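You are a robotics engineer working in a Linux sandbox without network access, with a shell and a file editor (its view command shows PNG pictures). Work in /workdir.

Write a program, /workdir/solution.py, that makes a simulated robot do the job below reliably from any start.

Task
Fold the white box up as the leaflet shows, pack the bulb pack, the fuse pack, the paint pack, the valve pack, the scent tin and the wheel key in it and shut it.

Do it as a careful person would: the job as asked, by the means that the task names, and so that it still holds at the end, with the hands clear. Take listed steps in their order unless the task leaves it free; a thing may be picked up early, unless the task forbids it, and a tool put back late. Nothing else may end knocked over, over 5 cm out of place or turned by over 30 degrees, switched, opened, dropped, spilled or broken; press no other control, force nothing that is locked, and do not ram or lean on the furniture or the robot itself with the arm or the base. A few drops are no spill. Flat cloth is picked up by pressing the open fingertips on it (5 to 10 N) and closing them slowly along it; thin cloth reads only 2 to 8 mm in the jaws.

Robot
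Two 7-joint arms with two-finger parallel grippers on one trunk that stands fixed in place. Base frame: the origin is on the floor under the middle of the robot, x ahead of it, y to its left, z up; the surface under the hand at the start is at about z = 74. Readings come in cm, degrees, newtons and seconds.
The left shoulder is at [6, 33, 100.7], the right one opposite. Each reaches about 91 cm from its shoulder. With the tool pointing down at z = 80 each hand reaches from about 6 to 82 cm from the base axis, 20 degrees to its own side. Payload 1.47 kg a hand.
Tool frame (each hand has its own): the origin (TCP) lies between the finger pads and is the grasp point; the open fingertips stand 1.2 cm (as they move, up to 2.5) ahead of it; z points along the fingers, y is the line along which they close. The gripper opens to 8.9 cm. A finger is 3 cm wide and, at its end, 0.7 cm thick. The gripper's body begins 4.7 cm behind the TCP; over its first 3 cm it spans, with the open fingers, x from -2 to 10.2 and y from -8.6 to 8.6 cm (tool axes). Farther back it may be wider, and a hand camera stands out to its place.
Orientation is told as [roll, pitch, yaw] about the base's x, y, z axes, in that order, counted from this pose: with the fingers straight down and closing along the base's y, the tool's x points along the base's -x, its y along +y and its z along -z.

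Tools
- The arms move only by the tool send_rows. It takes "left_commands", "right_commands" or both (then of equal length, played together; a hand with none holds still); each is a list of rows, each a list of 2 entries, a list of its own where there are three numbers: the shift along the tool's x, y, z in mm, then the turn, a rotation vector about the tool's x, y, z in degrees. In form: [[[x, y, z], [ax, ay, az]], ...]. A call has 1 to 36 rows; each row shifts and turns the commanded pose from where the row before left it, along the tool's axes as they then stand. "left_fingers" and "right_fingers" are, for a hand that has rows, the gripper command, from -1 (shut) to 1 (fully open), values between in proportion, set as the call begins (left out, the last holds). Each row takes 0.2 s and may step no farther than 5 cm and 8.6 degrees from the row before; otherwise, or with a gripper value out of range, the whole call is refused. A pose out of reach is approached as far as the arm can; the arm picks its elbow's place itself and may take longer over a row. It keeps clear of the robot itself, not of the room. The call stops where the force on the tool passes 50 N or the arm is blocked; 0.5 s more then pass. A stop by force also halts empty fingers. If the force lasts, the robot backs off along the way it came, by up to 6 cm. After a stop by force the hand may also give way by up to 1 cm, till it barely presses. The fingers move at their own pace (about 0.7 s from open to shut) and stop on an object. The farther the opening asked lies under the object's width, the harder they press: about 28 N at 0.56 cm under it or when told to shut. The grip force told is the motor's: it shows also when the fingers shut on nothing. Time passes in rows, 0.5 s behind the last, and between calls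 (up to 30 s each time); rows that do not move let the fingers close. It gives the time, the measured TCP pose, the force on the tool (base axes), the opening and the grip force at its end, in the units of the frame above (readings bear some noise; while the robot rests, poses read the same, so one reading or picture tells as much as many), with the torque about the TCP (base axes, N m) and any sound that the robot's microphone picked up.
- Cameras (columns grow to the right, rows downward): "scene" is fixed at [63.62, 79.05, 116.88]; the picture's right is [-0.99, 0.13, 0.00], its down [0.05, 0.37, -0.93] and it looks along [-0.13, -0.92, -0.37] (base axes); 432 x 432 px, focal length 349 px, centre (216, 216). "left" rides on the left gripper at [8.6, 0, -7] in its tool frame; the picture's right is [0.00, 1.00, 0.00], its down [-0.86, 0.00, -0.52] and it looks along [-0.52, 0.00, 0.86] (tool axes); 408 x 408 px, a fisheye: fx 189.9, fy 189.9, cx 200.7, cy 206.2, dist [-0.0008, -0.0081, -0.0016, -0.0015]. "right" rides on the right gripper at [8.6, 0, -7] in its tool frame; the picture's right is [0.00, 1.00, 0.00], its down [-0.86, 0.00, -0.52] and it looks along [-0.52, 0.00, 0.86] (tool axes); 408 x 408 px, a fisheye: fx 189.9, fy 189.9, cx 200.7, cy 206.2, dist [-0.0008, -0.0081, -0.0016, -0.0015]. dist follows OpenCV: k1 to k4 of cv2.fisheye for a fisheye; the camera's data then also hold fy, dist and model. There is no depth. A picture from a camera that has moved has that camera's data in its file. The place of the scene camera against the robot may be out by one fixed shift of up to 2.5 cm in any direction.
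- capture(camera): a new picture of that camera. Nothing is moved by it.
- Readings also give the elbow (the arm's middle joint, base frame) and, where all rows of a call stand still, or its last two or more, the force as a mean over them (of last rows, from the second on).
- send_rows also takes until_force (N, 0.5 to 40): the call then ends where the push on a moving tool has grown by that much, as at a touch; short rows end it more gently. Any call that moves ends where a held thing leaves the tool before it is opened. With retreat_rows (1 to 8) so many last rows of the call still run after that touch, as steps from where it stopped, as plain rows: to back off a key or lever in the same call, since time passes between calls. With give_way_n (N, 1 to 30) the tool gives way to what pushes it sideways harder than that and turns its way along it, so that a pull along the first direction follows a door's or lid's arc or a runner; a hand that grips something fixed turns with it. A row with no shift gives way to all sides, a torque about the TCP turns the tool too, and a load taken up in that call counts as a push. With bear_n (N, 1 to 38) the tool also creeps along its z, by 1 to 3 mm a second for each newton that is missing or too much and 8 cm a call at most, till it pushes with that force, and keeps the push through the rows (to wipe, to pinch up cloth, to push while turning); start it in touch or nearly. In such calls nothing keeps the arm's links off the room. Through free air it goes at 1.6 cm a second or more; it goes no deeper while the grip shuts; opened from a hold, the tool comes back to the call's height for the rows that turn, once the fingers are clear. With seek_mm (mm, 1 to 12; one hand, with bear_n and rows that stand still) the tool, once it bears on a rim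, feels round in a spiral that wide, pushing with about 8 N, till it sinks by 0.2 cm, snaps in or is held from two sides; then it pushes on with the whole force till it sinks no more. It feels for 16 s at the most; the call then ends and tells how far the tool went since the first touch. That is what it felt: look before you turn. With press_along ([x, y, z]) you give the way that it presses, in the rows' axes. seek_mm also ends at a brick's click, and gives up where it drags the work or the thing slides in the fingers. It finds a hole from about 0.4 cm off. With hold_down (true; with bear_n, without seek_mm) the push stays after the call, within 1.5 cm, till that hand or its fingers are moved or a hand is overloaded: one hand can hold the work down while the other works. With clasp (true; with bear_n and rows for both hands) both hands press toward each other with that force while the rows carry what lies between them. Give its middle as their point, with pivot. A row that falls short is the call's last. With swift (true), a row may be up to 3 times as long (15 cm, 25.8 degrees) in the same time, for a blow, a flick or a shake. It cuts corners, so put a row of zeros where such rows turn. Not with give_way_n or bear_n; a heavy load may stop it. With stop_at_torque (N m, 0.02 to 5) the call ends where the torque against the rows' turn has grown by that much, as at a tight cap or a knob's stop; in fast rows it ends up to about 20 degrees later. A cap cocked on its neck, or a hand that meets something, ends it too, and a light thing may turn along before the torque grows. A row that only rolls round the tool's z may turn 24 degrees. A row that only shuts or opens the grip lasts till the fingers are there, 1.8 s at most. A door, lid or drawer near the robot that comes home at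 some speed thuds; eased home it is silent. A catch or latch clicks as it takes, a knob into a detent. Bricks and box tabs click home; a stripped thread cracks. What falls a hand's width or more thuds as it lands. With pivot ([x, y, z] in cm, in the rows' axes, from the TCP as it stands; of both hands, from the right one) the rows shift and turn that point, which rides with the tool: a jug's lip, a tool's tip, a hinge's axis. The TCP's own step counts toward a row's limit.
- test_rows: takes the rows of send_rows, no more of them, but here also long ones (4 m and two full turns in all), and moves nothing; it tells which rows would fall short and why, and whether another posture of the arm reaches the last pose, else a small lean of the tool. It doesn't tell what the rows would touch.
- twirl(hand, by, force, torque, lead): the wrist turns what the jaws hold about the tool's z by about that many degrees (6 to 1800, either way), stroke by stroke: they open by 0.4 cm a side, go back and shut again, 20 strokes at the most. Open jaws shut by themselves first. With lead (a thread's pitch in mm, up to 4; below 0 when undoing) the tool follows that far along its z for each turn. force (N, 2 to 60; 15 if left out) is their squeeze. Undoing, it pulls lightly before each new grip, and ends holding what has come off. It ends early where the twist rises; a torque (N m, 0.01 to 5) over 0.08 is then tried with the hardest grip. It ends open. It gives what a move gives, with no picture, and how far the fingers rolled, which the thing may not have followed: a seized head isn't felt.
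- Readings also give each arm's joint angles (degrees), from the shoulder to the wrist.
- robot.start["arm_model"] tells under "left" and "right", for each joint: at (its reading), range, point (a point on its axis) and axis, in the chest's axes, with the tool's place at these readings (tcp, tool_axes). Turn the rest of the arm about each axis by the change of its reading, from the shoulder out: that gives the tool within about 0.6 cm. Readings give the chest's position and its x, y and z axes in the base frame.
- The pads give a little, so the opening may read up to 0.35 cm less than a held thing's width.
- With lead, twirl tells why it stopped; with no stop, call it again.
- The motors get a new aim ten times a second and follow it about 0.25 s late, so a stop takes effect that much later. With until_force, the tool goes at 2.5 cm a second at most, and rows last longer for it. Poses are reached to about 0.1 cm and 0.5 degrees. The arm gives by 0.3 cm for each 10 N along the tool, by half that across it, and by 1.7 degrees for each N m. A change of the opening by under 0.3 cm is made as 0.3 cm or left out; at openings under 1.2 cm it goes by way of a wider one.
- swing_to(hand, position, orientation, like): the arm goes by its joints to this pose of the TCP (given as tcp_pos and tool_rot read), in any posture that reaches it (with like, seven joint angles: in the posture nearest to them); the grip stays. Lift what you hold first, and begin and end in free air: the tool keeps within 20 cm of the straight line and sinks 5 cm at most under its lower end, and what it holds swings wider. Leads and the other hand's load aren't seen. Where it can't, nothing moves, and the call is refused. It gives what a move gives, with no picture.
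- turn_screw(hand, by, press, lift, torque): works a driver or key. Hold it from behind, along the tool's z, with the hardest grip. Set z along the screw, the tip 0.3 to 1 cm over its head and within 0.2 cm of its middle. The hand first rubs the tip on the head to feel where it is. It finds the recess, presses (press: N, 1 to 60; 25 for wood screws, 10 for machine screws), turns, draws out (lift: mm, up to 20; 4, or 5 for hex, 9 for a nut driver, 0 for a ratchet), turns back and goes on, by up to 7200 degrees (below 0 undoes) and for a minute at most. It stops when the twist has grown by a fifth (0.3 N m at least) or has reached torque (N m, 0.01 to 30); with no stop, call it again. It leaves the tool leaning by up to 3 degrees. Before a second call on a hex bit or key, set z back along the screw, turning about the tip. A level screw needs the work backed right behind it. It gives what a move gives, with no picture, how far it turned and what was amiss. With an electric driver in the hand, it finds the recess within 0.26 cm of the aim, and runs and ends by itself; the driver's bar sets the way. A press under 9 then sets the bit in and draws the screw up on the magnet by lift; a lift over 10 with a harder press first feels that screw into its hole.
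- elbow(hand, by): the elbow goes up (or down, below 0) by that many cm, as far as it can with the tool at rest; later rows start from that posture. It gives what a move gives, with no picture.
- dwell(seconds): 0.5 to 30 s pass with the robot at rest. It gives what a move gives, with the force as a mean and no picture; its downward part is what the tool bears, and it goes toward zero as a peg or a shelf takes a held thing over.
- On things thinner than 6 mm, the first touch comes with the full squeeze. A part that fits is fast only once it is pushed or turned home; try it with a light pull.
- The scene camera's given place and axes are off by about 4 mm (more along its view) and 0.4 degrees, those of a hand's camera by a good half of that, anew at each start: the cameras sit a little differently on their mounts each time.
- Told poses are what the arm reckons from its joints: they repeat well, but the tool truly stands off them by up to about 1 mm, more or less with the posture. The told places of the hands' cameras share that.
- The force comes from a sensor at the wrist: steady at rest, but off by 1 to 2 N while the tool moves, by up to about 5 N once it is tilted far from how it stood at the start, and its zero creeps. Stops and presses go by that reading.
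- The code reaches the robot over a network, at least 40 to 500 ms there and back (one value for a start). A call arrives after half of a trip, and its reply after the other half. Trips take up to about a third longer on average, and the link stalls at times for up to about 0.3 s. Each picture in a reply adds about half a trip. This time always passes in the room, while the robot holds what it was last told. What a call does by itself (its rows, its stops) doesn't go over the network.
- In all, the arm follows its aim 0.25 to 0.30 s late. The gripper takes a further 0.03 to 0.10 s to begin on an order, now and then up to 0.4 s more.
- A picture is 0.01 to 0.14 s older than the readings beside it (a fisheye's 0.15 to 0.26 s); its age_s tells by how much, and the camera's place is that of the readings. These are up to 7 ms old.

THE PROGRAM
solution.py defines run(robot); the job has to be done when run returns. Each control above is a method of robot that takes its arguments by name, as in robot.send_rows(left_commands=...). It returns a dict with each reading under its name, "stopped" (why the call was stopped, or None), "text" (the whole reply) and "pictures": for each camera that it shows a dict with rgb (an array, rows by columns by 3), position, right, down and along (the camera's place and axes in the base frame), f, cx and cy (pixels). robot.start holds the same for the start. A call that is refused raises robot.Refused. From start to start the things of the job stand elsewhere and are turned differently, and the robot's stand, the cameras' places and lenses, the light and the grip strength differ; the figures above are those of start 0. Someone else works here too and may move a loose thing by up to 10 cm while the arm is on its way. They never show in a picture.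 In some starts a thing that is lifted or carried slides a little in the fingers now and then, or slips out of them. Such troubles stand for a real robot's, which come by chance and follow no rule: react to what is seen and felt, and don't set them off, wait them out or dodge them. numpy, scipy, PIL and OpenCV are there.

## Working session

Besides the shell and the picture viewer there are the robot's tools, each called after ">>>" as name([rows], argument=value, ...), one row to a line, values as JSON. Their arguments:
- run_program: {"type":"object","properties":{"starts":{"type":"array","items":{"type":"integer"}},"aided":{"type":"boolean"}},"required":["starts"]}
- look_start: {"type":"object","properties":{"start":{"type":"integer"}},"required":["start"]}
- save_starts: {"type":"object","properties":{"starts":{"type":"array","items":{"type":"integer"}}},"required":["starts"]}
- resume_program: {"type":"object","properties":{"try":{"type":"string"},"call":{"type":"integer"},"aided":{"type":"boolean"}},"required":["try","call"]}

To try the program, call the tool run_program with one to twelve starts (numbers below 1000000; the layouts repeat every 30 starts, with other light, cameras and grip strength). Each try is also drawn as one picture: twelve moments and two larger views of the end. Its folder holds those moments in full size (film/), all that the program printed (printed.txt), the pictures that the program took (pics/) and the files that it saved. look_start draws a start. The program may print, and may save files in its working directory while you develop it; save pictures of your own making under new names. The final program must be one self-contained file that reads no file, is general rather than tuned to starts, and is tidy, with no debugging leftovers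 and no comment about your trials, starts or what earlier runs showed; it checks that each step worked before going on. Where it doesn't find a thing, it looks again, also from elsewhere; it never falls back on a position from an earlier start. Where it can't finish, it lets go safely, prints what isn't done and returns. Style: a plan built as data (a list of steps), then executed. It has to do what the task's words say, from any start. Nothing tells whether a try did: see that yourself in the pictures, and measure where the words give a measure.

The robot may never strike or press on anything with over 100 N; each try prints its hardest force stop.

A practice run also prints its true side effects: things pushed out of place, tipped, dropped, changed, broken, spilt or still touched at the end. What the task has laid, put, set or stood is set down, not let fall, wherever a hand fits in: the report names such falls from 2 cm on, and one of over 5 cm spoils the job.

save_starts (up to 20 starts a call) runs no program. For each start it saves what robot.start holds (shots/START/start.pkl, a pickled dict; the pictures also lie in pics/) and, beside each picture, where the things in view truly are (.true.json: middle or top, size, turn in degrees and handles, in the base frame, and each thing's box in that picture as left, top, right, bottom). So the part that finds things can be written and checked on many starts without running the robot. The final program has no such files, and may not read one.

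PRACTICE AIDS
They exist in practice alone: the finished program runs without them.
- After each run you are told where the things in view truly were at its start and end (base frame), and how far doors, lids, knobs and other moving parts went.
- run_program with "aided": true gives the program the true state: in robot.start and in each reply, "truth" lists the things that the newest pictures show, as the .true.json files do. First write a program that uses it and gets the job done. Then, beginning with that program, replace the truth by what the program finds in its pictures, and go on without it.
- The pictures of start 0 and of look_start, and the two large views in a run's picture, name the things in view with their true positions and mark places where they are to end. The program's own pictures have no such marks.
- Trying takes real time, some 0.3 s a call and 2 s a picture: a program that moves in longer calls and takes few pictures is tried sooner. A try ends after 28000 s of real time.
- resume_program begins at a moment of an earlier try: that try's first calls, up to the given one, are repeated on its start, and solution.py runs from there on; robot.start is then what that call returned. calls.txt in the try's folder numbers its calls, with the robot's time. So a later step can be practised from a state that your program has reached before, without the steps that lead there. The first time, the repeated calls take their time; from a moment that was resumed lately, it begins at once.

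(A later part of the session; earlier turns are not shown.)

```bash
cd /workdir; cat src/d_things.py src/e_rig.py src/f_look.py
```

```text
# ---------------------------------------------------------------- finding the things to pack

def black_metal(shot):
    core = (shot.bright < -0.5) & (np.hypot(shot.red + 0.2, shot.blue - 0.33) < 0.22)
    return (cv2.dilate(np.uint8(core), np.ones((3, 3), np.uint8)) > 0) & (shot.blue < 0.55) & (shot.red > -0.42)


def black_on_card(red, blue, bright):
    """Shadows on the card are as dark as the metal, but warmer."""
    return (bright < -0.6) & (blue - red > 0.03) & (np.hypot(red, blue) < 0.2)


def tinted(low, high, least):
    """A test for a range of hues of some strength, on a picture's tones as they stand beside the card's."""
    def test(red, blue, bright):
        hue = np.degrees(np.arctan2(blue, red))
        return (np.hypot(red, blue) > least) & (hue > low) & (hue < high)

    return test


Kind = namedtuple('Kind', 'size round on_card on_wood share', defaults=[0.17])     # share: of it that shows its colour
KINDS = {
    'bulb pack': Kind((6.2, 3.8, 3.4), False, tinted(-70, -25, 0.32),
                      lambda s: (s.red > 0.22) & (s.blue < -0.55 * s.red - 0.1)),
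    'fuse pack': Kind((5.2, 4.0, 2.0), False, tinted(-175, -120, 0.08), lambda s: (s.red < -0.42) & (s.blue < 0.25)),
    'paint pack': Kind((8.4, 2.7, 2.7), False, tinted(-18, 25, 0.22),
                       lambda s: (s.red > 0.33) & (s.blue > -0.3 * s.red)),
    'valve pack': Kind((7.0, 3.6, 2.2), False, tinted(95, 145, 0.18), lambda s: (s.blue > 0.56) & (s.red < -0.3)),
    'scent tin': Kind((5.2, 5.2, 2.7), True, tinted(-105, -73, 0.3), lambda s: (np.abs(s.red + 0.1) < 0.25)
                      & (s.bright > -0.2) & (s.red + 0.55 * s.blue < -0.16) & (s.blue < 0.1)),
    'wheel key': Kind((2.8, 2.8, 3.6), True, black_on_card, black_metal, 0.6),
}
# Each thing's place in the box (a, v), and how its length is turned from v. The jaws close along a.
PLACES = {'bulb pack': (5.5, -2.5, 0), 'fuse pack': (-1.2, 4.4, 90), 'paint pack': (-6.65, -1.5, 0),
          'valve pack': (-1.0, -2.2, 0), 'scent tin': (5.4, 3.9, 0), 'wheel key': (-6.65, 5.0, 0)}
Thing = namedtuple('Thing', 'name foot yaw size merit')        # size: along yaw, across it, upright
CIRCLE = np.array([heading(angle)[:2] for angle in range(0, 360, 20)])


def solid(thing):
    """Points whose hull is the thing."""
    if KINDS[thing.name].round:
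        rings = ((0.5, 0), (0.5, 0.6), (0.4, 1)) if thing.name == 'wheel key' else ((0.5, 0), (0.5, 1))
        points = [(*(radius * way), z) for radius, z in rings for way in CIRCLE]
    else:
        points = [(x, y, z) for x in (-0.5, 0.5) for y in (-0.5, 0.5) for z in (0, 1)]
    return thing.foot + (np.array(points) * thing.size) @ spin(Z * thing.yaw).T


def in_place(box, name):
    a, v, angle = PLACES[name]
    return Thing(name, box.world((a, v, CARD)), box.lid + angle, KINDS[name].size, 1)


def lies_well(box, thing):
    """Whether a thing lies near its place, and leaves the flap and the wings room to go down inside the walls."""
    a, v, _ = box.local(solid(thing)).T
    return norm(thing.foot - in_place(box, thing.name).foot) < 2.5 and np.abs(a).max() < 9.3 and v.min() > -6.5


def stances(name):
    """The sizes with which a thing can lie on the table, the usual one first."""
    a, b, c = KINDS[name].size
    return [(a, b, c)] if KINDS[name].round else list(dict.fromkeys([(a, b, c), (a, c, b), (b, c, a)]))


def depth_in(shot, thing, pixels):
    """How far each pixel lies inside the thing's silhouette."""
    hull = cv2.convexHull(np.float32(shot.project(solid(thing))))[:, 0]
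    inward = unit((np.roll(hull, -1, 0) - hull)[:, ::-1] * (-1, 1))
    return (pixels @ inward.T - np.sum(hull * inward, 1)).min(1)


def wide_parts(mask, radius):
    """The parts of a mask that a disc of this radius reaches while it stays inside."""
    cores = cv2.distanceTransform(np.uint8(mask), cv2.DIST_L2, 5) > radius
    return cv2.distanceTransform(np.uint8(~cores), cv2.DIST_L2, 5) < 1.3 * radius


def fit_thing(shot, name, own, known, seed, boxed):
    """The pose near a pixel in which the thing's silhouette covers its own colour and no bare wood."""
    length, _, height = KINDS[name].size
    floor = TABLE + boxed * CARD
    place = shot.on_plane(seed, floor + height / 2)
    scale = shot.focal[0] / norm(place - shot.eye)
    near = known & (np.hypot(*(np.indices(own.shape) - seed[::-1, None, None])) < (length + 1.5) * scale)
    card = wide_parts(~shot.wood & (shot.bright > 0.1), 3.2 * scale)[near]     # too wide to be a pack's label
    pixels, own, bright = np.argwhere(near)[:, ::-1], own[near], shot.bright[near]
    wood = shot.wood[near] & ~own & (not boxed)
    if wood.any():
        wood &= bright < np.percentile(bright[wood], 80) + 0.22
    evidence = own - 0.04 if boxed else np.select([own, wood, card, bright > -0.6], [1.0, -0.8, 0.0, 0.7], 0.2)
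    clear = 1.0 * ~own if boxed else np.select([own, wood, bright > 0.25], [0.0, 1.0, 0.7], 0.0)

    def thing_at(p, size):
        return Thing(name, vec(p[0], p[1], floor), 20 * p[2], size, 0)

    def cost(p, size):
        return -evidence @ np.clip(depth_in(shot, thing_at(p, size), pixels) / 3 + 0.7, 0, 1)

    starts = [vec(place[0] + dx, place[1] + dy, yaw) for dx in (-1.5, 0, 1.5) for dy in (-1.5, 0, 1.5)
              for yaw in ((0,) if KINDS[name].round else np.arange(0, 9, 1.5))]
    fits = []
    for rank, size in enumerate(stances(name)):
        start = min(starts, key=lambda p: cost(p, size))
        best = minimize(cost, start, (size,), 'Nelder-Mead', options={
            'initial_simplex': start + 0.7 * np.eye(4, 3), 'xatol': 0.02, 'fatol': 1, 'maxfev': 120})
        fits.append((best.fun * (0.88 if rank else 1), thing_at(best.x, size)))
    thing = min(fits, key=lambda fit: fit[0])[1]
    depth = depth_in(shot, thing, pixels)
    inside, around = depth > 0.5, (depth < -2) & (depth > -3 - 0.4 * scale)
    area = cv2.contourArea(cv2.convexHull(np.float32(shot.project(solid(thing)))))
    if inside.sum() < 0.5 * area or not around.any() or shot.usable[near][inside].mean() < 0.95:
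        return None
    coloured = min(1, own[inside].mean() / KINDS[name].share)
    return thing._replace(merit=(1 - wood[inside].mean()) ** 2 * clear[around].mean() * coloured)


def find_thing(shots, name, allowed, edge, box=None):
    """The best match for the named thing on the table, or else in a box, at a place that allowed(point) accepts."""
    found = []
    for shot in shots:
        grid = np.moveaxis(np.indices(shot.usable.shape)[::-1], 0, -1)
        if box:
            known = shot.usable > 0
            inside = known & box.encloses(shot.on_plane(grid, TABLE + 3), -0.7)
            own = inside & KINDS[name].on_card(*(t - np.median(t[inside]) for t in (shot.red, shot.blue, shot.bright)))
        else:
            known = shot.on_plane(grid, TABLE)[..., 0] > edge + 0.4
            own = KINDS[name].on_wood(shot) & (shot.usable > 0) & known
        count, labels = cv2.connectedComponents(cv2.dilate(np.uint8(own), np.ones((7, 7), np.uint8)))
        for label in range(1, count):
            pixels = np.argwhere((labels == label) & own)[:, ::-1]
            place = shot.on_plane(pixels.mean(0), TABLE + 2)
            sight = shot.eye - place
            area = len(pixels) * (norm(sight) / shot.focal[0]) ** 2
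            if 1.2 < area < 70 and sight[2] > 0.62 * norm(sight) and allowed(place):
                found.append(fit_thing(shot, name, own, known, pixels.mean(0), box is not None))
    found = [thing for thing in found if thing and thing.merit > 0.55 and allowed(thing.foot)]
    return max(found, key=lambda thing: thing.merit, default=None)


def distance_to(points, place):
    """How far a place lies outside the hull of some points, seen from above; below 0 inside."""
    return -cv2.pointPolygonTest(cv2.convexHull(np.float32(points[:, :2])), (float(place[0]), float(place[1])), True)


# ---------------------------------------------------------------- moving the arms

DOWN = np.diag([-1.0, 1.0, -1.0])
REACH = 2.48                                   # of the shut fingertips, ahead of the TCP
TIP = (0, 0, REACH)                            # spots on the shut fingertips, in tool axes
CAMERA_EDGE, BACK_EDGE = (1.48, 0, REACH), (-1.48, 0, REACH)
REAR_FACE, FORE_FACE = (0, -0.52, REACH), (0, 0.52, REACH)
REST, PLAIN = vec(46, 22, TABLE + 31), [15, 0, 0, 120, 0, 60, 0]       # a resting hand's place and joint angles


def shoulder(hand):
    return vec(6, 33 * SIGN[hand], 100.7)


def slack(hand, pose):
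    """How much farther the arm could stretch."""
    point, along = pose[0], pose[1][:, 2]
    back = shoulder(hand) - point + 24.7 * along
    return 64.9 - norm(back - 7.6 * unit(back - (back @ along) * along))


def within_reach(hand, pose):
    """The pose, leant toward the shoulder as far as it takes to reach it."""
    axis = heading(bearing(shoulder(hand) - pose[0]) + 90)
    poses = [(pose[0], spin(axis * lean) @ pose[1]) for lean in range(0, 40, 3)]
    return next((leant for leant in poses if slack(hand, leant) > 1.5), poses[-1])


def tip_ahead(gap):
    """How far the fingertips stand ahead of the TCP at this opening."""
    return np.sqrt(30.25 - (gap / 2 - 0.895) ** 2) - 2.95


def lowest_spot(rot):
    return (*(vec(1.48, 0.52) * np.clip(-20 * rot[2, :2], -1, 1)), REACH)


def raised(pose, by):
    return pose[0] + Z * by, pose[1]


def wrist_angles(hand, pose):
    """A pose's lean as a rotation vector, and its camera's bearing counted from the wrist's stop."""
    point, rot = pose
    axis = np.cross(rot[:, 2], Z)
    lean = unit(axis) * np.degrees(np.arctan2(norm(axis), -rot[2, 2]))
    arm = bearing(point - 20 * rot[:, 2] - shoulder(hand))
    return lean, arm + wrap(bearing(spin(-lean) @ rot[:, 0]) - arm)


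def leg(hand, start, end, step, angle):
    """Poses, one for each row, that lead straight from start to end."""
    (lean0, camera0), (lean1, camera1) = wrist_angles(hand, start), wrist_angles(hand, end)
    if norm(turn(start[1], end[1])) < 20:
        camera1 = camera0 + wrap(camera1 - camera0)
    rows = max(norm(end[0] - start[0]) / step, (norm(lean1 - lean0) + abs(camera1 - camera0)) / angle, 0.5)
    return [(start[0] + (end[0] - start[0]) * t,
             spin(lean0 + (lean1 - lean0) * t) @ tool(camera0 + (camera1 - camera0) * t))
            for t in np.linspace(0, 1, int(np.ceil(rows - 1e-6)) + 1)[1:]]


class Rig:
    """The two arms. A pose is the TCP's position and the tool's axes, in the base frame."""

    def __init__(self, robot):
        self.robot, self.reading = robot, robot.start
        self.aim = {hand: self.pose(hand) for hand in SIGN}
        self.trail = {hand: [] for hand in SIGN}               # the way each hand came
        self.pushes = {}                                       # what the hands that hold something down press with
        self.mounts = {hand: np.zeros(6) for hand in SIGN}
        self.clicks = 0                                        # heard so far

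    def pose(self, hand):
        rot = Rotation.from_euler('xyz', self.reading[hand + '_tool_rot'], degrees=True).as_matrix()
        return vec(*self.reading[hand + '_tcp_pos']), rot @ DOWN

    def force(self, hand):
        return vec(*self.reading[hand + '_contact_force'])

    def gap(self, hand):
        return self.reading[hand + '_finger_gap']

    def gripping(self, hand, newtons=1.5):
        return self.reading[hand + '_grip_force'] > newtons and 'left the tool' not in self.reading['text']

    def shot(self, hand):
        picture = self.robot.capture(camera=hand)['pictures'][hand]
        return Shot(hand, picture, self.gap(hand), self.mounts[hand])

    def wait(self, seconds):
        self.reading = self.robot.dwell(seconds=seconds)

    def play(self, paths, gap, touch):
        """One call. Returns whether the paths were followed to their ends."""
        order = {} if touch is None else {'until_force': touch}
        for hand, path in paths.items():
            order[hand + '_commands'] = [[(10 * (q - p) @ rot).tolist(), turn(rot, then).tolist()]
                                         for (p, rot), (q, then) in zip([self.aim[hand]] + path, path)]
            if gap is not None:
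                order[hand + '_fingers'] = float(np.clip(gap / 4.44 - 1, -1, 1))
        try:
            self.reading = self.robot.send_rows(**order)
        except self.robot.Refused as refusal:
            raise Trouble(f'a move was refused: {refusal}')
        text, stopped = self.reading['text'], self.reading['stopped']
        short = 'out of reach' in text or 'would meet' in text
        self.clicks += text.count('click')
        for hand, path in paths.items():
            self.aim[hand] = self.pose(hand) if stopped or short else path[-1]
            last = np.argmin([norm(p - self.aim[hand][0]) for p, _ in path]) if stopped or short else len(path)
            self.trail[hand] += path[:last]
            self.pushes.pop(hand, None)
        eased = [hand for hand, (newtons, zero) in self.pushes.items()
                 if stopped and (self.force(hand) - zero)[2] < newtons / 3]        # a stop takes both hands' push off
        self.aim.update({hand: self.pose(hand) for hand in eased})
        if short:
            raise Trouble('a pose is out of reach')
        if stopped and 'left the tool' not in text and 'as much as was asked' not in text:
            raise Trouble(f'the arm was stopped: {stopped}')
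        for hand in eased:
            self.bear(hand, *self.pushes[hand])
        return not stopped

    def move(self, ways, gap=None, step=4.0, angle=8.0, still=0, touch=None):
        """Take each hand through its poses. Returns False if a touch or a thing leaving the grip ended it."""
        paths = {}
        for hand, way in ways.items():
            paths[hand] = [self.aim[hand]]
            for pose in way or [self.aim[hand]]:
                paths[hand] += leg(hand, paths[hand][-1], pose, step, angle)
        count = max(map(len, paths.values())) + still
        paths = {hand: path + path[-1:] * (count - len(path)) for hand, path in paths.items()}
        return all(self.play({hand: path[i:i + 36] for hand, path in paths.items()}, gap, touch)
                   for i in range(1, count, 36))

    def go(self, hand, *way, **options):
        return self.move({hand: way}, **options)

    def over(self, hand, goal, height):
        """The way to a pose that keeps the TCP at least this high above the table until it is over the goal."""
        return [within_reach(hand, raised(pose, max(0, TABLE + height - pose[0][2])))
                for pose in (self.aim[hand], goal)] + [goal]

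    def bear(self, hand, newtons, zero):
        """Shift the aim of a touching hand till it presses straight down with this force."""
        for _ in range(4):
            excess = self.force(hand) - zero - Z * newtons
            if norm(excess) < 0.15 * newtons + 1:
                break
            point, rot = self.aim[hand]
            out = unit((point - shoulder(hand)) * (1, 1, 0))
            shift = excess * (0.035, 0.035, 0.05) + 0.02 * (out * excess[2] + Z * (out @ excess))
            self.go(hand, (point + shift, rot), step=0.5)
        self.pushes[hand] = newtons, zero

    def lift_off(self, *hands, by=8):
        """Take the push off straight upward, so that nothing is dragged along."""
        self.move({hand: [raised(self.pose(hand), 0.1), raised(self.pose(hand), by)] for hand in hands})
        self.trail.update({hand: [] for hand in hands})

    def pressing(self, hand):
        return hand in self.pushes or self.force(hand)[2] > 8

    def back_out(self, hand, height):
        """Leave the way the hand came, as far as the first place at this height."""
        if self.pressing(hand):
            return self.lift_off(hand)
        way = self.trail[hand][::-1]
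        clear = [i for i, (point, _) in enumerate(way) if point[2] > TABLE + height - 0.5]
        self.go(hand, *way[:clear[0] + 1 if clear else None])

    def rest(self, hand):
        """Swing an arm into its plain posture, high above the table."""
        self.go(hand, raised(self.aim[hand], max(0, REST[2] - self.aim[hand][0][2])))
        with suppress(self.robot.Refused):
            self.reading = self.robot.swing_to(hand=hand, position=(REST * (1, SIGN[hand], 1)).tolist(),
                                               orientation=[0, 0, 180], like=PLAIN)
        self.aim[hand], self.trail[hand] = self.pose(hand), []

    def untwist(self, *hands):
        """An arm twists at the shoulder over many moves; left so, it runs into its stops."""
        for hand in hands:
            if abs(self.reading[hand + '_joint angles'][2]) > 15:
                self.rest(hand)


# ---------------------------------------------------------------- looking

CAMERA = (8.6, 0, -7)
ROLLED = dict.fromkeys(('front wall', 'wall top', 'inner wall', 'far side', 'near side', 'far front ear',
                        'near front ear'), 90.0)
READ_TOGETHER = {'front wall': ('front wall', 'wall top'), 'wall top': ('front wall', 'wall top'),
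                 'lid': ('back wall', 'lid')}
VIEWS = ((48, 33, 10), (66, 33, 25), (48, 18, 10), (52, 50, 15), (66, 18, 25))     # camera x, |y|, lean


class Job:
    """What is known of the scene so far."""

    def __init__(self, robot):
        self.rig = Rig(robot)
        self.edge = self.box = None
        self.bare = np.zeros(MAP.shape[:2], bool)              # where the table has been seen bare
        self.things = {}                                       # those that lie loose
        self.packed = set()                                    # those that lie in their places in the box
        self.marks = set()                                     # what was felt or heard to be done
        self.held = None                                       # the hand that carries a thing
        self.missed = []                                       # grips that failed on things in the box
        self.doubts = []                                       # where a hand stood when the box seemed moved

    def clear_height(self):
        """A height of the TCP at which the fingers pass over everything."""
        return max(self.box.top() if self.box else 0, 8) + 6

    def boxed(self, point, margin=0.0):
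        return 'locked' in self.marks and self.box.encloses(point, margin)

    def on_table(self, point):
        outline = cv2.convexHull(np.int32(np.argwhere(self.bare)[:, ::-1]))
        return (point[0] > self.edge and not self.boxed(point)
                and cv2.pointPolygonTest(outline, tuple(cells(point)), False) >= 0)

    def note_bare(self, shots):
        for shot in shots:
            bare = np.uint8(shot.from_above()[0] & (MAP[..., 0] > self.edge))
            _, labels = cv2.connectedComponents(cv2.morphologyEx(bare, cv2.MORPH_OPEN, np.ones((3, 3), np.uint8)))
            self.bare |= (labels > 0) & (np.bincount(labels.ravel())[labels] > 1500)

    def find_boxed(self, shots, name):
        return find_thing([shot for shot in shots if self.boxed(shot.eye, -1.5)], name, self.boxed, self.edge, self.box)

    def note_things(self, shots, names):
        """Look for these things on the table and in the box; the key last, since dark faces of others resemble it."""
        found = {}
        for name in names:
            known = {**self.things, **{other: in_place(self.box, other) for other in self.packed}, **found}
            others = [solid(thing) for other, thing in known.items() if other != name and name == 'wheel key']

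            def loose(point):
                return self.on_table(point) and all(distance_to(other, point) > 1.1 for other in others)

            thing = find_thing(shots, name, loose, self.edge) or self.find_boxed(shots, name)
            if thing:
                found[name] = thing
        self.things.update(found)
        return found


def camera_pose(point, rot):
    return vec(*point) - rot @ vec(*CAMERA), rot


def locate_box(job, shots, turns):
    """Search the whole table for the box as it is folded now."""
    prior = job.box or Box(0, 0, 90)
    fits = [fit_box(shots, search_box(shot, prior, turns, job.edge), reaches=(8, 4, 2)) for shot in shots]
    return max(fits, key=partial(agreement, shots))


def survey(job, attempt=0):
    """Look the table over from more and more places till the box and the loose things are found."""
    rig, shots = job.rig, box_views(job, 15 * attempt) if 'locked' in job.marks else []
    wanted = [name for name in KINDS if name not in job.packed]
    job.things = {}
    rig.untwist(*SIGN)
    for number, (x, y, lean) in enumerate(VIEWS):
        rot = tool(0, 180, lean)
        poses = {hand: camera_pose((x, sign * (y + 4 * attempt), TABLE + 38), rot) for hand, sign in SIGN.items()}
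        rig.move({hand: rig.over(hand, pose, job.clear_height()) for hand, pose in poses.items()}, gap=0, still=2)
        new = [rig.shot(hand) for hand in SIGN]
        shots += new
        job.edge = job.edge or table_edge(new)
        if job.edge is None:
            continue
        job.note_bare(new)
        if job.box is None:
            box = locate_box(job, new, np.arange(0, 360, 5))
            job.box = box if agreement(new, box) > 0.55 else None
        if number and len(job.note_things(shots, wanted)) == len(wanted) and job.box:
            return


def surveyed(job, attempt=0):
    return job.box is not None and len(job.things) + len(job.packed) == len(KINDS)


def box_views(job, camera=0, spread=0, close=None):
    """Pictures from over the front and over the lid, or from close on both sides of a line across the box."""
    rig, box = job.rig, job.box
    front = (3, -2 - spread, 24) if 'locked' in job.marks else (4, -13 - spread, 33)
    eyes = (front, (4, 27 + spread, 33)) if close is None else ((3, close - 11, 25), (3, close + 14, 25))
    poses = {box.fore: box.at(eyes[0], tool(camera), CAMERA), box.rear: box.at(eyes[1], tool(-camera), CAMERA)}
    rig.move({hand: rig.over(hand, pose, job.clear_height()) for hand, pose in poses.items()}, gap=0, still=2)
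    shots = [rig.shot(hand) for hand in poses]
    rig.untwist(*SIGN)
    return shots


def measure_box(shots, box, names):
    box = fit_box(shots, box, reaches=(10, 5, 3))
    for name in names:
        box = read_folds(shots, box, READ_TOGETHER.get(name, (name,)))
    bent = [name for name in NAMES if box.folds[name] > 8 and not (name in ROLLED and box.folds['inner wall'])]
    return fit_box(shots, box, bent, reaches=(4, 2, 2))


def look(job, folds=(), close=None):
    """Measure where the box is and read the named folds; from more places, if one seems short of its angle."""
    folds, shots = dict(folds), []
    for view in ((0, 0, close), (25, 4), (-25, 0)):
        new = box_views(job, *view)
        box = measure_box(new, job.box, folds)
        if agreement(new, box) < 0.55:
            other = measure_box(new, locate_box(job, new, np.arange(-48, 49, 4)), folds)
            box = max(box, other, key=partial(agreement, new))
        if job.box.folds['inner wall']:        # the edges of the double wall are easily taken for each other
            starts = (Box(*box.world((0, v, 0))[:2], box.lid, job.box.folds) for v in (-0.8, 0.8))
            box = max(box, *(measure_box(new, start, folds) for start in starts), key=partial(agreement, new))
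        if agreement(new, box) > 0.4:
            shots = [shot for shot in shots if agreement([shot], box) > 0.4] + new
            moved = norm(box.centre - job.box.centre)
            job.box = measure_box(shots, box, folds) if len(shots) > 2 else box
            if moved < 5 and job.box.folded(folds):
                break
    if not shots:
        raise Trouble('the box is not to be made out')
    return shots


def confirm(job, hand):
    """Make sure, with the hands where they are, that nobody has moved the box since it was measured."""
    here = job.rig.pose(hand)[0]
    if any(norm(here - place) < 0.6 for place in job.doubts):              # a full look has cleared that doubt
        return
    shots = [job.rig.shot(camera) for camera in SIGN]
    box = fit_box(shots, job.box, reaches=(8, 4, 2))
    if agreement(shots, box) < 0.4 or norm(box.centre - job.box.centre) > 1.3 or abs(box.lid - job.box.lid) > 2.5:
        job.doubts.append(here)
        raise Trouble('the box seems to have been moved')


def calibrate(job, attempt):
    """Find how the cameras sit on their mounts, from views of the flat blank with the wrists turned."""
    shots = box_views(job, 110, 8) + box_views(job)
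    job.box = fit_box(shots, job.box, mounts=job.rig.mounts, reaches=(6, 3, 2, 2))
    if agreement(shots, job.box) > 0.6:
        job.marks.add('calibrated')
        edge = table_edge(shots[2:])
        job.edge = edge if edge and abs(edge - job.edge) < 1 else job.edge
    else:
        job.rig.mounts = {hand: np.zeros(6) for hand in SIGN}
```

```bash
cd /workdir; cat src/g_fold.py
```

```text
# ---------------------------------------------------------------- folding
# Points and tool orientations are in box axes. "Near" panels hang over the table's edge.

SLIP, FLEX = 0.13, 0.55                        # what the fingertips lose of a slide: a share, and a length


def work_place(job):
    """Where the blank is folded: one side over the table's edge, with room for a finger before the robot's stand."""
    box = job.box
    return Box(max(job.edge + 6, 37.4), -9 * box.side, 90 * box.side, box.folds)


def approach(job, hand, pose, **options):
    job.rig.go(hand, *job.rig.over(hand, pose, job.clear_height()), **options)


def hold(job, hand, a, v, rot, newtons, z=CARD):
    """Pin the card down with the shut fingertips."""
    rig, box, spot = job.rig, job.box, lowest_spot(rot)
    approach(job, hand, box.at((a, v, max(6.5, z + 2)), rot, spot), gap=0, still=1)
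    zero = rig.force(hand)
    rig.go(hand, box.at((a, v, z - 0.7), rot, spot), step=0.28, touch=4)
    if not -0.6 < box.spot_of(rig.pose(hand), spot)[2] - z < 1.2:
        raise Trouble('the fingers did not land on the card')
    rig.bear(hand, newtons, zero)
    confirm(job, hand)


def align(job, attempt):
    """Slide the blank under two fingertips till one side hangs over the table's edge."""
    rig, box, goal = job.rig, job.box, work_place(job)
    spots = {box.fore: (0, -3.5, 0), box.rear: (0, 25, 0)}
    travel = {hand: norm(goal.world(spot) - box.world(spot)) + 0.3 for hand, spot in spots.items()}
    for hand, spot in spots.items():           # the finger that the blank turns about presses less
        hold(job, hand, *spot[:2], tool(), 5 + 11 * travel[hand] / max(travel.values()))
    shift, swivel = goal.centre - box.centre, wrap(goal.lid - box.lid)
    shares = np.linspace(0, 1 + SLIP, 3 + int(norm(shift) + abs(swivel) / 2.5))[1:]
    ways = {hand: [] for hand in spots}
    for hand, share in product(spots, shares):
        (point, rot), turned = rig.aim[hand], spin(Z * swivel * share)
        slide = box.centre + shift * share + turned @ (point - box.centre) - point
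        ways[hand].append((point + slide * (1 + FLEX / (norm(slide) + 0.15)), turned @ rot))
    job.box = box.moved(*shift[:2], swivel)
    rig.move(ways, still=2)
    rig.lift_off(*spots)


def aligned(job, attempt):
    off = job.box.world([(0, -15, 0), (0, 0, 0), (0, 31, 0)]) - work_place(job).centre
    return np.abs(off[:, 0]).max() < 0.65 + 0.1 * min(attempt, 4) and abs(off[1, 1]) < 2


def start_far_panel(job, attempt, name, clamp, lifter, v, width, reach, top):
    """Clamp a far panel and tip the rest of the blank up from its near edge, which opens the crease."""
    rig, box = job.rig, job.box
    clamp, lifter = getattr(box, clamp), getattr(box, lifter)
    rot, hinge = tool(0, 180, 30), PANELS[name].hinge[0]

    def at(a, z):
        return box.at((a, v[1], z), rot, CAMERA_EDGE)

    def carrying(angle):
        return at(hinge - (hinge + reach) * cos(angle) + 1.25, HALF + (hinge + reach) * sin(angle) - 2.17)

    approach(job, lifter, box.at((-reach - 3, v[1], 14), tool(), TIP), gap=0)
    hold(job, clamp, hinge + width - 1.7, v[0], tool(), 18)
    way_in = [at(-reach - 3, 10), at(-reach - 2.6, 3), at(-reach + 0.6, -2.6)]
    rig.go(lifter, *way_in, carrying(-1), step=2)
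    rig.go(lifter, *map(carrying, np.linspace(2, top, 12)), step=2, still=20)
    rig.go(lifter, *map(carrying, np.linspace(top - 4, -1, 11)), *way_in[::-1], step=3)
    rig.go(clamp, raised(rig.pose(clamp), 0.1), raised(rig.pose(clamp), 1.6), step=0.3)
    job.box = box.moved(folds={name: 0.4 * top})
    job.marks.add(name + ' started')


def swing(hinge, out, width, angle, inset, slope):
    """Where the fingertip is when a finger of this slope carries a panel's edge an inset from its tip."""
    def way(t):
        return out * cos(t) + Z * sin(t)

    return vec(*hinge, HALF) + width * way(angle) + HALF * way(angle - 90) - inset * way(max(angle, slope))


def overfold(job, hand, rot, spot, path, start, top, limit, seconds):
    """Carry a panel along a path of angles far past square, hold it there and let it spring back."""
    rig, box = job.rig, job.box
    zero, angle = rig.force(hand), 125
    rig.go(hand, *(box.at(path(t), rot, spot) for t in np.linspace(start, angle, 21)))
    while angle < top + 15 and norm(rig.force(hand) - zero) < limit:
        tip = box.spot_of(rig.pose(hand), spot)
        reached = min(range(90, 180), key=lambda t: norm(path(t) - tip))
        if reached >= top - 2:
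            break
        angle += min(8, top - reached + 1)
        rig.go(hand, box.at(path(angle), rot, spot))
    rig.wait(seconds)
    rig.go(hand, *(box.at(path(t), rot, spot) for t in np.linspace(angle - 10, 55, 8)),
           box.at(path(35) + Z * 9, rot, spot))


def fold_far_panel(job, attempt, name, holder, pin, v, width, top, limit, seconds):
    """Push a started far panel up by its edge and over."""
    rig, box = job.rig, job.box
    holder, hand = (box.rear, box.fore) if holder == 'rear' else (box.fore, box.rear)
    hinge, rot = PANELS[name].hinge[0], tool(0, -90 if hand == box.fore else 90, 10)

    def path(angle):
        return swing((hinge, v), X, width, angle, 1.25, 90) - X * 0.45 * np.clip((70 - angle) / 40, 0, 1)

    approach(job, hand, box.at((hinge + width + 1.2, v, 12), rot, BACK_EDGE), gap=0)
    hold(job, holder, *pin)
    job.marks.discard(name + ' started')
    rig.go(hand, *(box.at((hinge + width + a, v, 0.4), rot, BACK_EDGE) for a in (1.2, -0.55)))
    overfold(job, hand, rot, BACK_EDGE, path, 20, top + 4 * attempt, limit, min(30, seconds + 8 * attempt))
    rig.lift_off(holder)


def fold_near_panel(job, attempt, name, pin, v, width, top, limit, seconds):
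    """Lift an overhanging panel from below and push it over."""
    rig, box = job.rig, job.box
    hinge, rot = PANELS[name].hinge[0], tool(0, 180, 30)

    def path(angle):
        return swing((hinge, v), -X, width, angle, np.interp(angle, (20, 50), (1.9, 1.25)), 60)

    approach(job, box.rear, box.at((hinge - width - 2.2, v, 10), rot, CAMERA_EDGE), gap=0)
    hold(job, box.fore, *pin)
    rig.go(box.rear, *(box.at((hinge - width - a, v, z), rot, CAMERA_EDGE) for a, z in ((2.2, 3), (0, -2))))
    overfold(job, box.rear, rot, CAMERA_EDGE, path, -5, top + 4 * attempt, limit, min(30, seconds + 8 * attempt))
    rig.lift_off(box.fore)


def fold_ears(job, attempt, which, least, top, seconds):
    """Sweep the ears at the front or the back into the box."""
    rig, box = job.rig, job.box
    way = 1 if which == 'back' else -1
    hand, holder = (box.rear, box.fore)[::way]
    rot = tool(0, 90 * way, 12)
    hold(job, holder, 0, -2 * way, tool(0, -90 * way, 20), 25)
    for end, sign in ENDS.items():
        if box.folds[f'{end} {which} ear'] >= least:
            continue

        def behind(angle, rise=0):
            along, back = vec(-sign * sin(angle), way * cos(angle), 0), vec(sign * cos(angle), way * sin(angle), 0)
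            point = vec(sign * 10.45, way * EAR, 2 + rise) + 3.6 * along + back * (np.abs(back) @ (1.48, 0.7, 0) + HALF)
            return box.at(point - X * sign * np.interp(angle, (0, 40, 90, 130), (0, 0.6, 0.6, 0)), rot, TIP)

        approach(job, hand, behind(-40, 7), gap=0)
        rig.go(hand, behind(-40), *map(behind, np.linspace(-30, top, 18)))
        rig.wait(seconds * 3 ** min(attempt, 1))
        rig.go(hand, *map(behind, np.linspace(top - 15, 0.4 * top, 6)), behind(0.4 * top, 8))
    rig.lift_off(holder)


def lift_by_corner(job, pin, rot, spot, hinge, width, inset, top, middle, seconds):
    """Lift a front panel by its overhanging corner, slide along it toward the middle and push it over."""
    rig, box, hand = job.rig, job.box, job.box.fore
    slope = np.degrees(np.arcsin(-rot[2, 2]))

    def carrying(angle, a):
        point = swing((a, hinge), -Y, width, angle, np.interp(angle, (20, 55), (inset + 0.4, inset)), slope)
        return box.at(point, rot, spot)

    approach(job, hand, box.at((-9.4, -22, 12), rot, TIP), gap=0)
    hold(job, box.rear, *pin)
    rig.go(hand, box.at((-9.4, -21.2, 8), rot, spot), box.at((-9.4, -19.8, -1.8), rot, spot))
    rig.go(hand, *(carrying(t, np.interp(t, (42, 77), (-9.4, middle))) for t in np.linspace(-6, top, 24)), step=1.5)
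    rig.wait(seconds)
    rig.go(hand, *(carrying(t, middle) for t in np.linspace(top - 10, 45, 6)),
           box.at((middle, hinge - width - 3, 8), rot, spot))
    rig.lift_off(box.rear)


def crease_wall_top(job, attempt):
    lift_by_corner(job, (1, -10.8, tool(0, 90, 45), 30), tool(0, -90, 35), REAR_FACE,
                   hinge=-13.1, width=5.05, inset=1.2, top=112 + 10 * attempt, middle=-6, seconds=8)


def raise_front_wall(job, attempt):
    """The finger's edge does this, since the raised inner wall would catch on the links behind its face."""
    lift_by_corner(job, (-1, 2, tool(-20, 90, 35), 30), tool(90, -90, 40), CAMERA_EDGE,
                   hinge=FRONT, width=4.95, inset=1.4, top=88, middle=-1, seconds=5 + 8 * attempt)


# The open jaws roll the front wall over: the inner fingertip's v and z, and the outer one's z.
ROLL = ((-4.9, 7.4, 3.8), (-4.35, 6.15, 3.7), (-4.3, 5.1, 3.5), (-4.4, 4.15, 3.2), (-4.7, 3.35, 3.0),
        (-5.05, 2.5, 2.5), (-5.3, 1.55, 1.55), (-5.8, 1.1, 1.1))


def roll_front_wall(job, attempt):
    """Roll the inner wall down over the ears between the jaws."""
    rig, box, hand = job.rig, job.box, job.box.fore

    def jaws(inner, outer):
        span = vec(*inner) - vec(*outer)
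        gap = norm(span)
        return box.at((3, *outer), tool(0, -90, bearing(span)), (0, gap / 2, tip_ahead(gap))), gap

    pose, gap = jaws((-12.6, 7.4), (-16, 3.8))
    approach(job, hand, pose, gap=gap)
    hold(job, box.rear, -1, 2, tool(-20, 90, 35), 30)
    zero = rig.force(hand)
    for v, z, outer in ROLL:
        pose, gap = jaws((v, z), (-8.45, outer))
        if not rig.go(hand, pose, gap=gap, step=1, angle=4, still=1):
            rig.go(hand, pose, step=1, angle=4, still=1)
        if (rig.force(hand) - zero)[2] > 22:
            raise Trouble('the front wall jams')
    rig.lift_off(box.rear, by=3)
    pinch_front_wall(job)


def pinch_front_wall(job):
    """Shut the jaws on the double wall, rocking it outward so that its tabs don't stick on the base."""
    rig, box, hand = job.rig, job.box, job.box.fore
    rig.go(hand, raised(rig.pose(hand), 0.1), gap=0, still=8)
    upright = rig.aim[hand]
    for lean in (6, 9, 12, 12, 15, 15, 18, 18):
        if rig.gap(hand) < 0.97:
            break
        spot = (0, rig.gap(hand) / 2, REACH)
        rig.go(hand, box.at(box.spot_of(upright, spot), tool(0, -90, lean), spot), angle=3, still=3)
        rig.go(hand, upright, angle=3, still=2)
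    rig.go(hand, gap=5, still=4)
    rig.lift_off(hand, box.rear, by=7)
    job.marks.add('pinched')


def lock_front_wall(job, attempt):
    """Press the double wall down. It is locked when both its tabs are heard to click into the base."""
    rig, box, hand = job.rig, job.box, job.box.fore

    def on_top(z):
        return box.at((1, -7.9 + 0.15 * (5.3 - z), z), tool(), TIP)

    approach(job, hand, on_top(6.5), gap=0, still=2)
    zero = rig.force(hand)
    for z in np.arange(5.3, 2.8, -0.3):
        rig.go(hand, on_top(z), step=0.3, still=1)
        if (rig.force(hand) - zero)[2] > 30:
            break
    rig.lift_off(hand)
    job.marks.discard('pinched')
    if rig.clicks >= 2:
        job.marks.add('locked')


def fold_flap(job, attempt):
    """Crease the flap only part way: its spring against the front wall is what keeps the lid shut."""
    rig, box, hand, rot = job.rig, job.box, job.box.rear, tool(0, 90, 35)
    top, rim = 112 + 12 * attempt, FLAP + TUCK

    def at(a, v, z):
        return box.at((a, v, z), rot, FORE_FACE)

    def carrying(angle, a):
        return at(*swing((a, FLAP), Y, TUCK, angle, np.interp(angle, (20, 55), (1.6, 1.1)), 55))

    approach(job, hand, at(-8.4, rim + 3, 10), gap=0)
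    hold(job, box.fore, 0.5, 21, tool(0, -80, 25), 28)
    rig.go(hand, at(-8.4, rim + 1.6, -1.8))
    rig.go(hand, *(carrying(t, -8.4) for t in np.linspace(-6, 66, 12)), step=1.5, still=8)
    rig.go(hand, carrying(45, -8.4), carrying(20, -8.4), at(-8.4, rim + 1.5, 1), at(0.5, rim + 1.5, 1),
           at(0.5, rim + 1, 0.4))
    rig.go(hand, *(carrying(t, 0.5) for t in np.linspace(24, top, 20)), step=1.5)
    rig.wait(2)
    rig.go(hand, *(carrying(t, 0.5) for t in np.linspace(top - 12, 45, 6)), at(0, FLAP + 6, 8))
    rig.lift_off(box.fore)


def start_back_wall(job, attempt):
    """Lift the lid by its overhanging edge, so that a finger can get under it afterwards."""
    rig, box, hand, rot = job.rig, job.box, job.box.rear, tool(0, 180, 38)
    top, radius = 54 + 5 * attempt, 7.0

    def at(a, v, z):
        return box.at((a, v, z), rot, CAMERA_EDGE)

    def carrying(angle):
        edge = swing((-9.85, BACK), Y, radius, angle, 0, 0)
        return at(*(edge + Y * 0.6 * sin(angle) + 2.2 * rot[:, 2]))

    approach(job, hand, at(-15, 22, 12), gap=0)
    hold(job, box.fore, -1, 3, tool(0, -90, 25), 28)
    rig.go(hand, at(-13, BACK + radius, 4), at(-11.5, BACK + radius, -2.4), carrying(-4))
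    rig.go(hand, *map(carrying, np.linspace(0, top, 18)), step=1)
    rig.wait(5)
    rig.go(hand, *map(carrying, np.linspace(top - 8, 15, 5)), at(-14, BACK + radius, 2), at(-17, 20, 18))
    rig.lift_off(box.fore)


def under_lid(box, angle, rot, spot, inset):
    """The pose in which a finger carries the flat back wall and lid at this angle."""
    return box.at(swing((0, BACK), Y, FLAP - BACK, angle, inset, np.degrees(np.arcsin(-rot[2, 2]))), rot, spot)


def raise_back_wall(job, attempt):
    rig, box, hand, rot = job.rig, job.box, job.box.rear, tool(0, 90, 58)
    start = np.clip(box.folds['back wall'] - 8, 10, 30)
    under_finger = KINDS['fuse pack'].size[2] if 'fuse pack' in job.packed else 0

    def carrying(angle):
        return under_lid(box, angle, rot, FORE_FACE, 2.5)

    approach(job, hand, box.at((0, 34, 8), rot, FORE_FACE), gap=0)
    hold(job, box.fore, -1, 3.5, tool(0, -90, 25), 28, z=CARD + under_finger)
    rig.go(hand, carrying(start))
    rig.go(hand, *map(carrying, np.linspace(start, 96, 24)), step=1.5)
    rig.wait(10)
    rig.go(hand, *map(carrying, np.linspace(88, 32, 7)), box.at((0, 32, 14), rot, FORE_FACE))
    rig.lift_off(box.fore)


def pull_onto_table(job, attempt):
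    """Take the box by its front wall and slide it wholly onto the table."""
    rig, box, hand = job.rig, job.box, job.box.fore
    goal = work_place(job).moved(dx=5.5)
    approach(job, hand, box.at((0, -EAR, 9), tool(), TIP), gap=3)
    if not rig.go(hand, box.at((0, -EAR, 3), tool(), TIP), touch=5):
        raise Trouble('the fingers did not pass the front wall')
    rig.go(hand, gap=0.5, still=5)
    job.box = goal
    rig.go(hand, goal.at((0, -EAR, 3), tool(), TIP), step=1, angle=3)
    rig.go(hand, gap=3, still=3)
    rig.lift_off(hand)


def on_the_table(job, attempt):
    goal = work_place(job).moved(dx=5.5)
    return norm(job.box.centre - goal.centre) < 1.5 and abs(wrap(job.box.lid - goal.lid)) < 5


def on_lid(rise, distance, above=HALF):
    """A point on the lid's outer face while the back wall stands and the lid is open by this angle."""
    return vec(0, BACK - distance * cos(rise) + above * sin(rise), 4.96 + distance * sin(rise) + above * cos(rise))


def shut_lid(job, attempt):
    """One finger brings the lid down while the other backs the back wall; the other hand tucks the flap in."""
    rig, box = job.rig, job.box
    rear, fore, gap = box.rear, box.fore, 6.8
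    inner, outer = (0, gap / 2, tip_ahead(gap)), (0, gap / 2 + 0.52, tip_ahead(gap))

    def raising(angle):
        return under_lid(box, angle, tool(0, 90, 50), outer, np.interp(angle, (60, 90), (2.5, 5)))

    def tipping(rise):
        distance, lean = (np.interp(rise, (45, 90), span) for span in ((7.5, 10.3), (40, 50)))
        return box.at(on_lid(rise, distance), tool(0, 90, lean), outer if rise > lean else inner)

    def closing(rise, back=8.36):
        point = on_lid(rise, 6)
        return box.at(point, tool(0, 90, np.degrees(np.arccos(min(1, (back - point[1]) / gap)))), inner)

    def tucking(angle):
        point = on_lid(20, FLAP - LID, 0) + vec(0, -TUCK * cos(angle - 20) - HALF, -TUCK * sin(angle - 20) - 1)
        return box.at(point, tool(-90), BACK_EDGE)

    start, flap = box.folds['back wall'] - 9, min(box.folds['flap'], 60)
    approach(job, rear, box.at((0, 32, 16), tool(0, 90, 50), outer), gap=gap)
    rig.go(rear, raising(start))
    hold(job, fore, 0, -7.85, tool(0, -90, 48), 15, z=5.1)
    rig.go(rear, *map(raising, np.linspace(start + 6, 90, 10)), step=2)
    rig.go(rear, *map(tipping, np.linspace(85, 40, 12)), step=1.2)
    rig.go(rear, *map(closing, np.linspace(35, 20, 5)), step=1, angle=4, still=2)
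    point, rot = rig.pose(fore)
    out = -box.axes[:, 1]
    rig.go(fore, (point + Z * 0.1, rot), (point + Z * 0.5, rot), step=0.2)
    rig.go(fore, (point + Z * 0.8 + out * 3, rot), (point + Z * 3 + out * 8, rot),
           box.at((0, -14, 9), tool(-90), BACK_EDGE), tucking(flap - 12))
    rig.go(fore, *map(tucking, np.linspace(flap, 102, 6)), step=0.4, still=2)
    rig.go(rear, *map(closing, (17, 14, 12, 9)), step=0.3, angle=2, still=2)
    for rise in (7, 5, 3):                     # till the flap's tip is well down behind the front wall
        if box.spot_of(rig.pose(rear), inner)[2] > on_lid(10, 6)[2]:
            rig.go(rear, closing(rise), step=0.3, angle=2, still=2)
    point, rot = rig.pose(fore)
    rig.go(fore, (point + out * 4, rot), (point + Z * 6 + out * 8, rot))
    zero = rig.force(rear)
    for rise in (3, 0, -3, -5, -7):
        rig.go(rear, closing(rise, 8.5), step=0.4, angle=2, still=1)
        if (rig.force(rear) - zero)[2] > 12:
            break
    rig.wait(5)
    rig.lift_off(rear)
```

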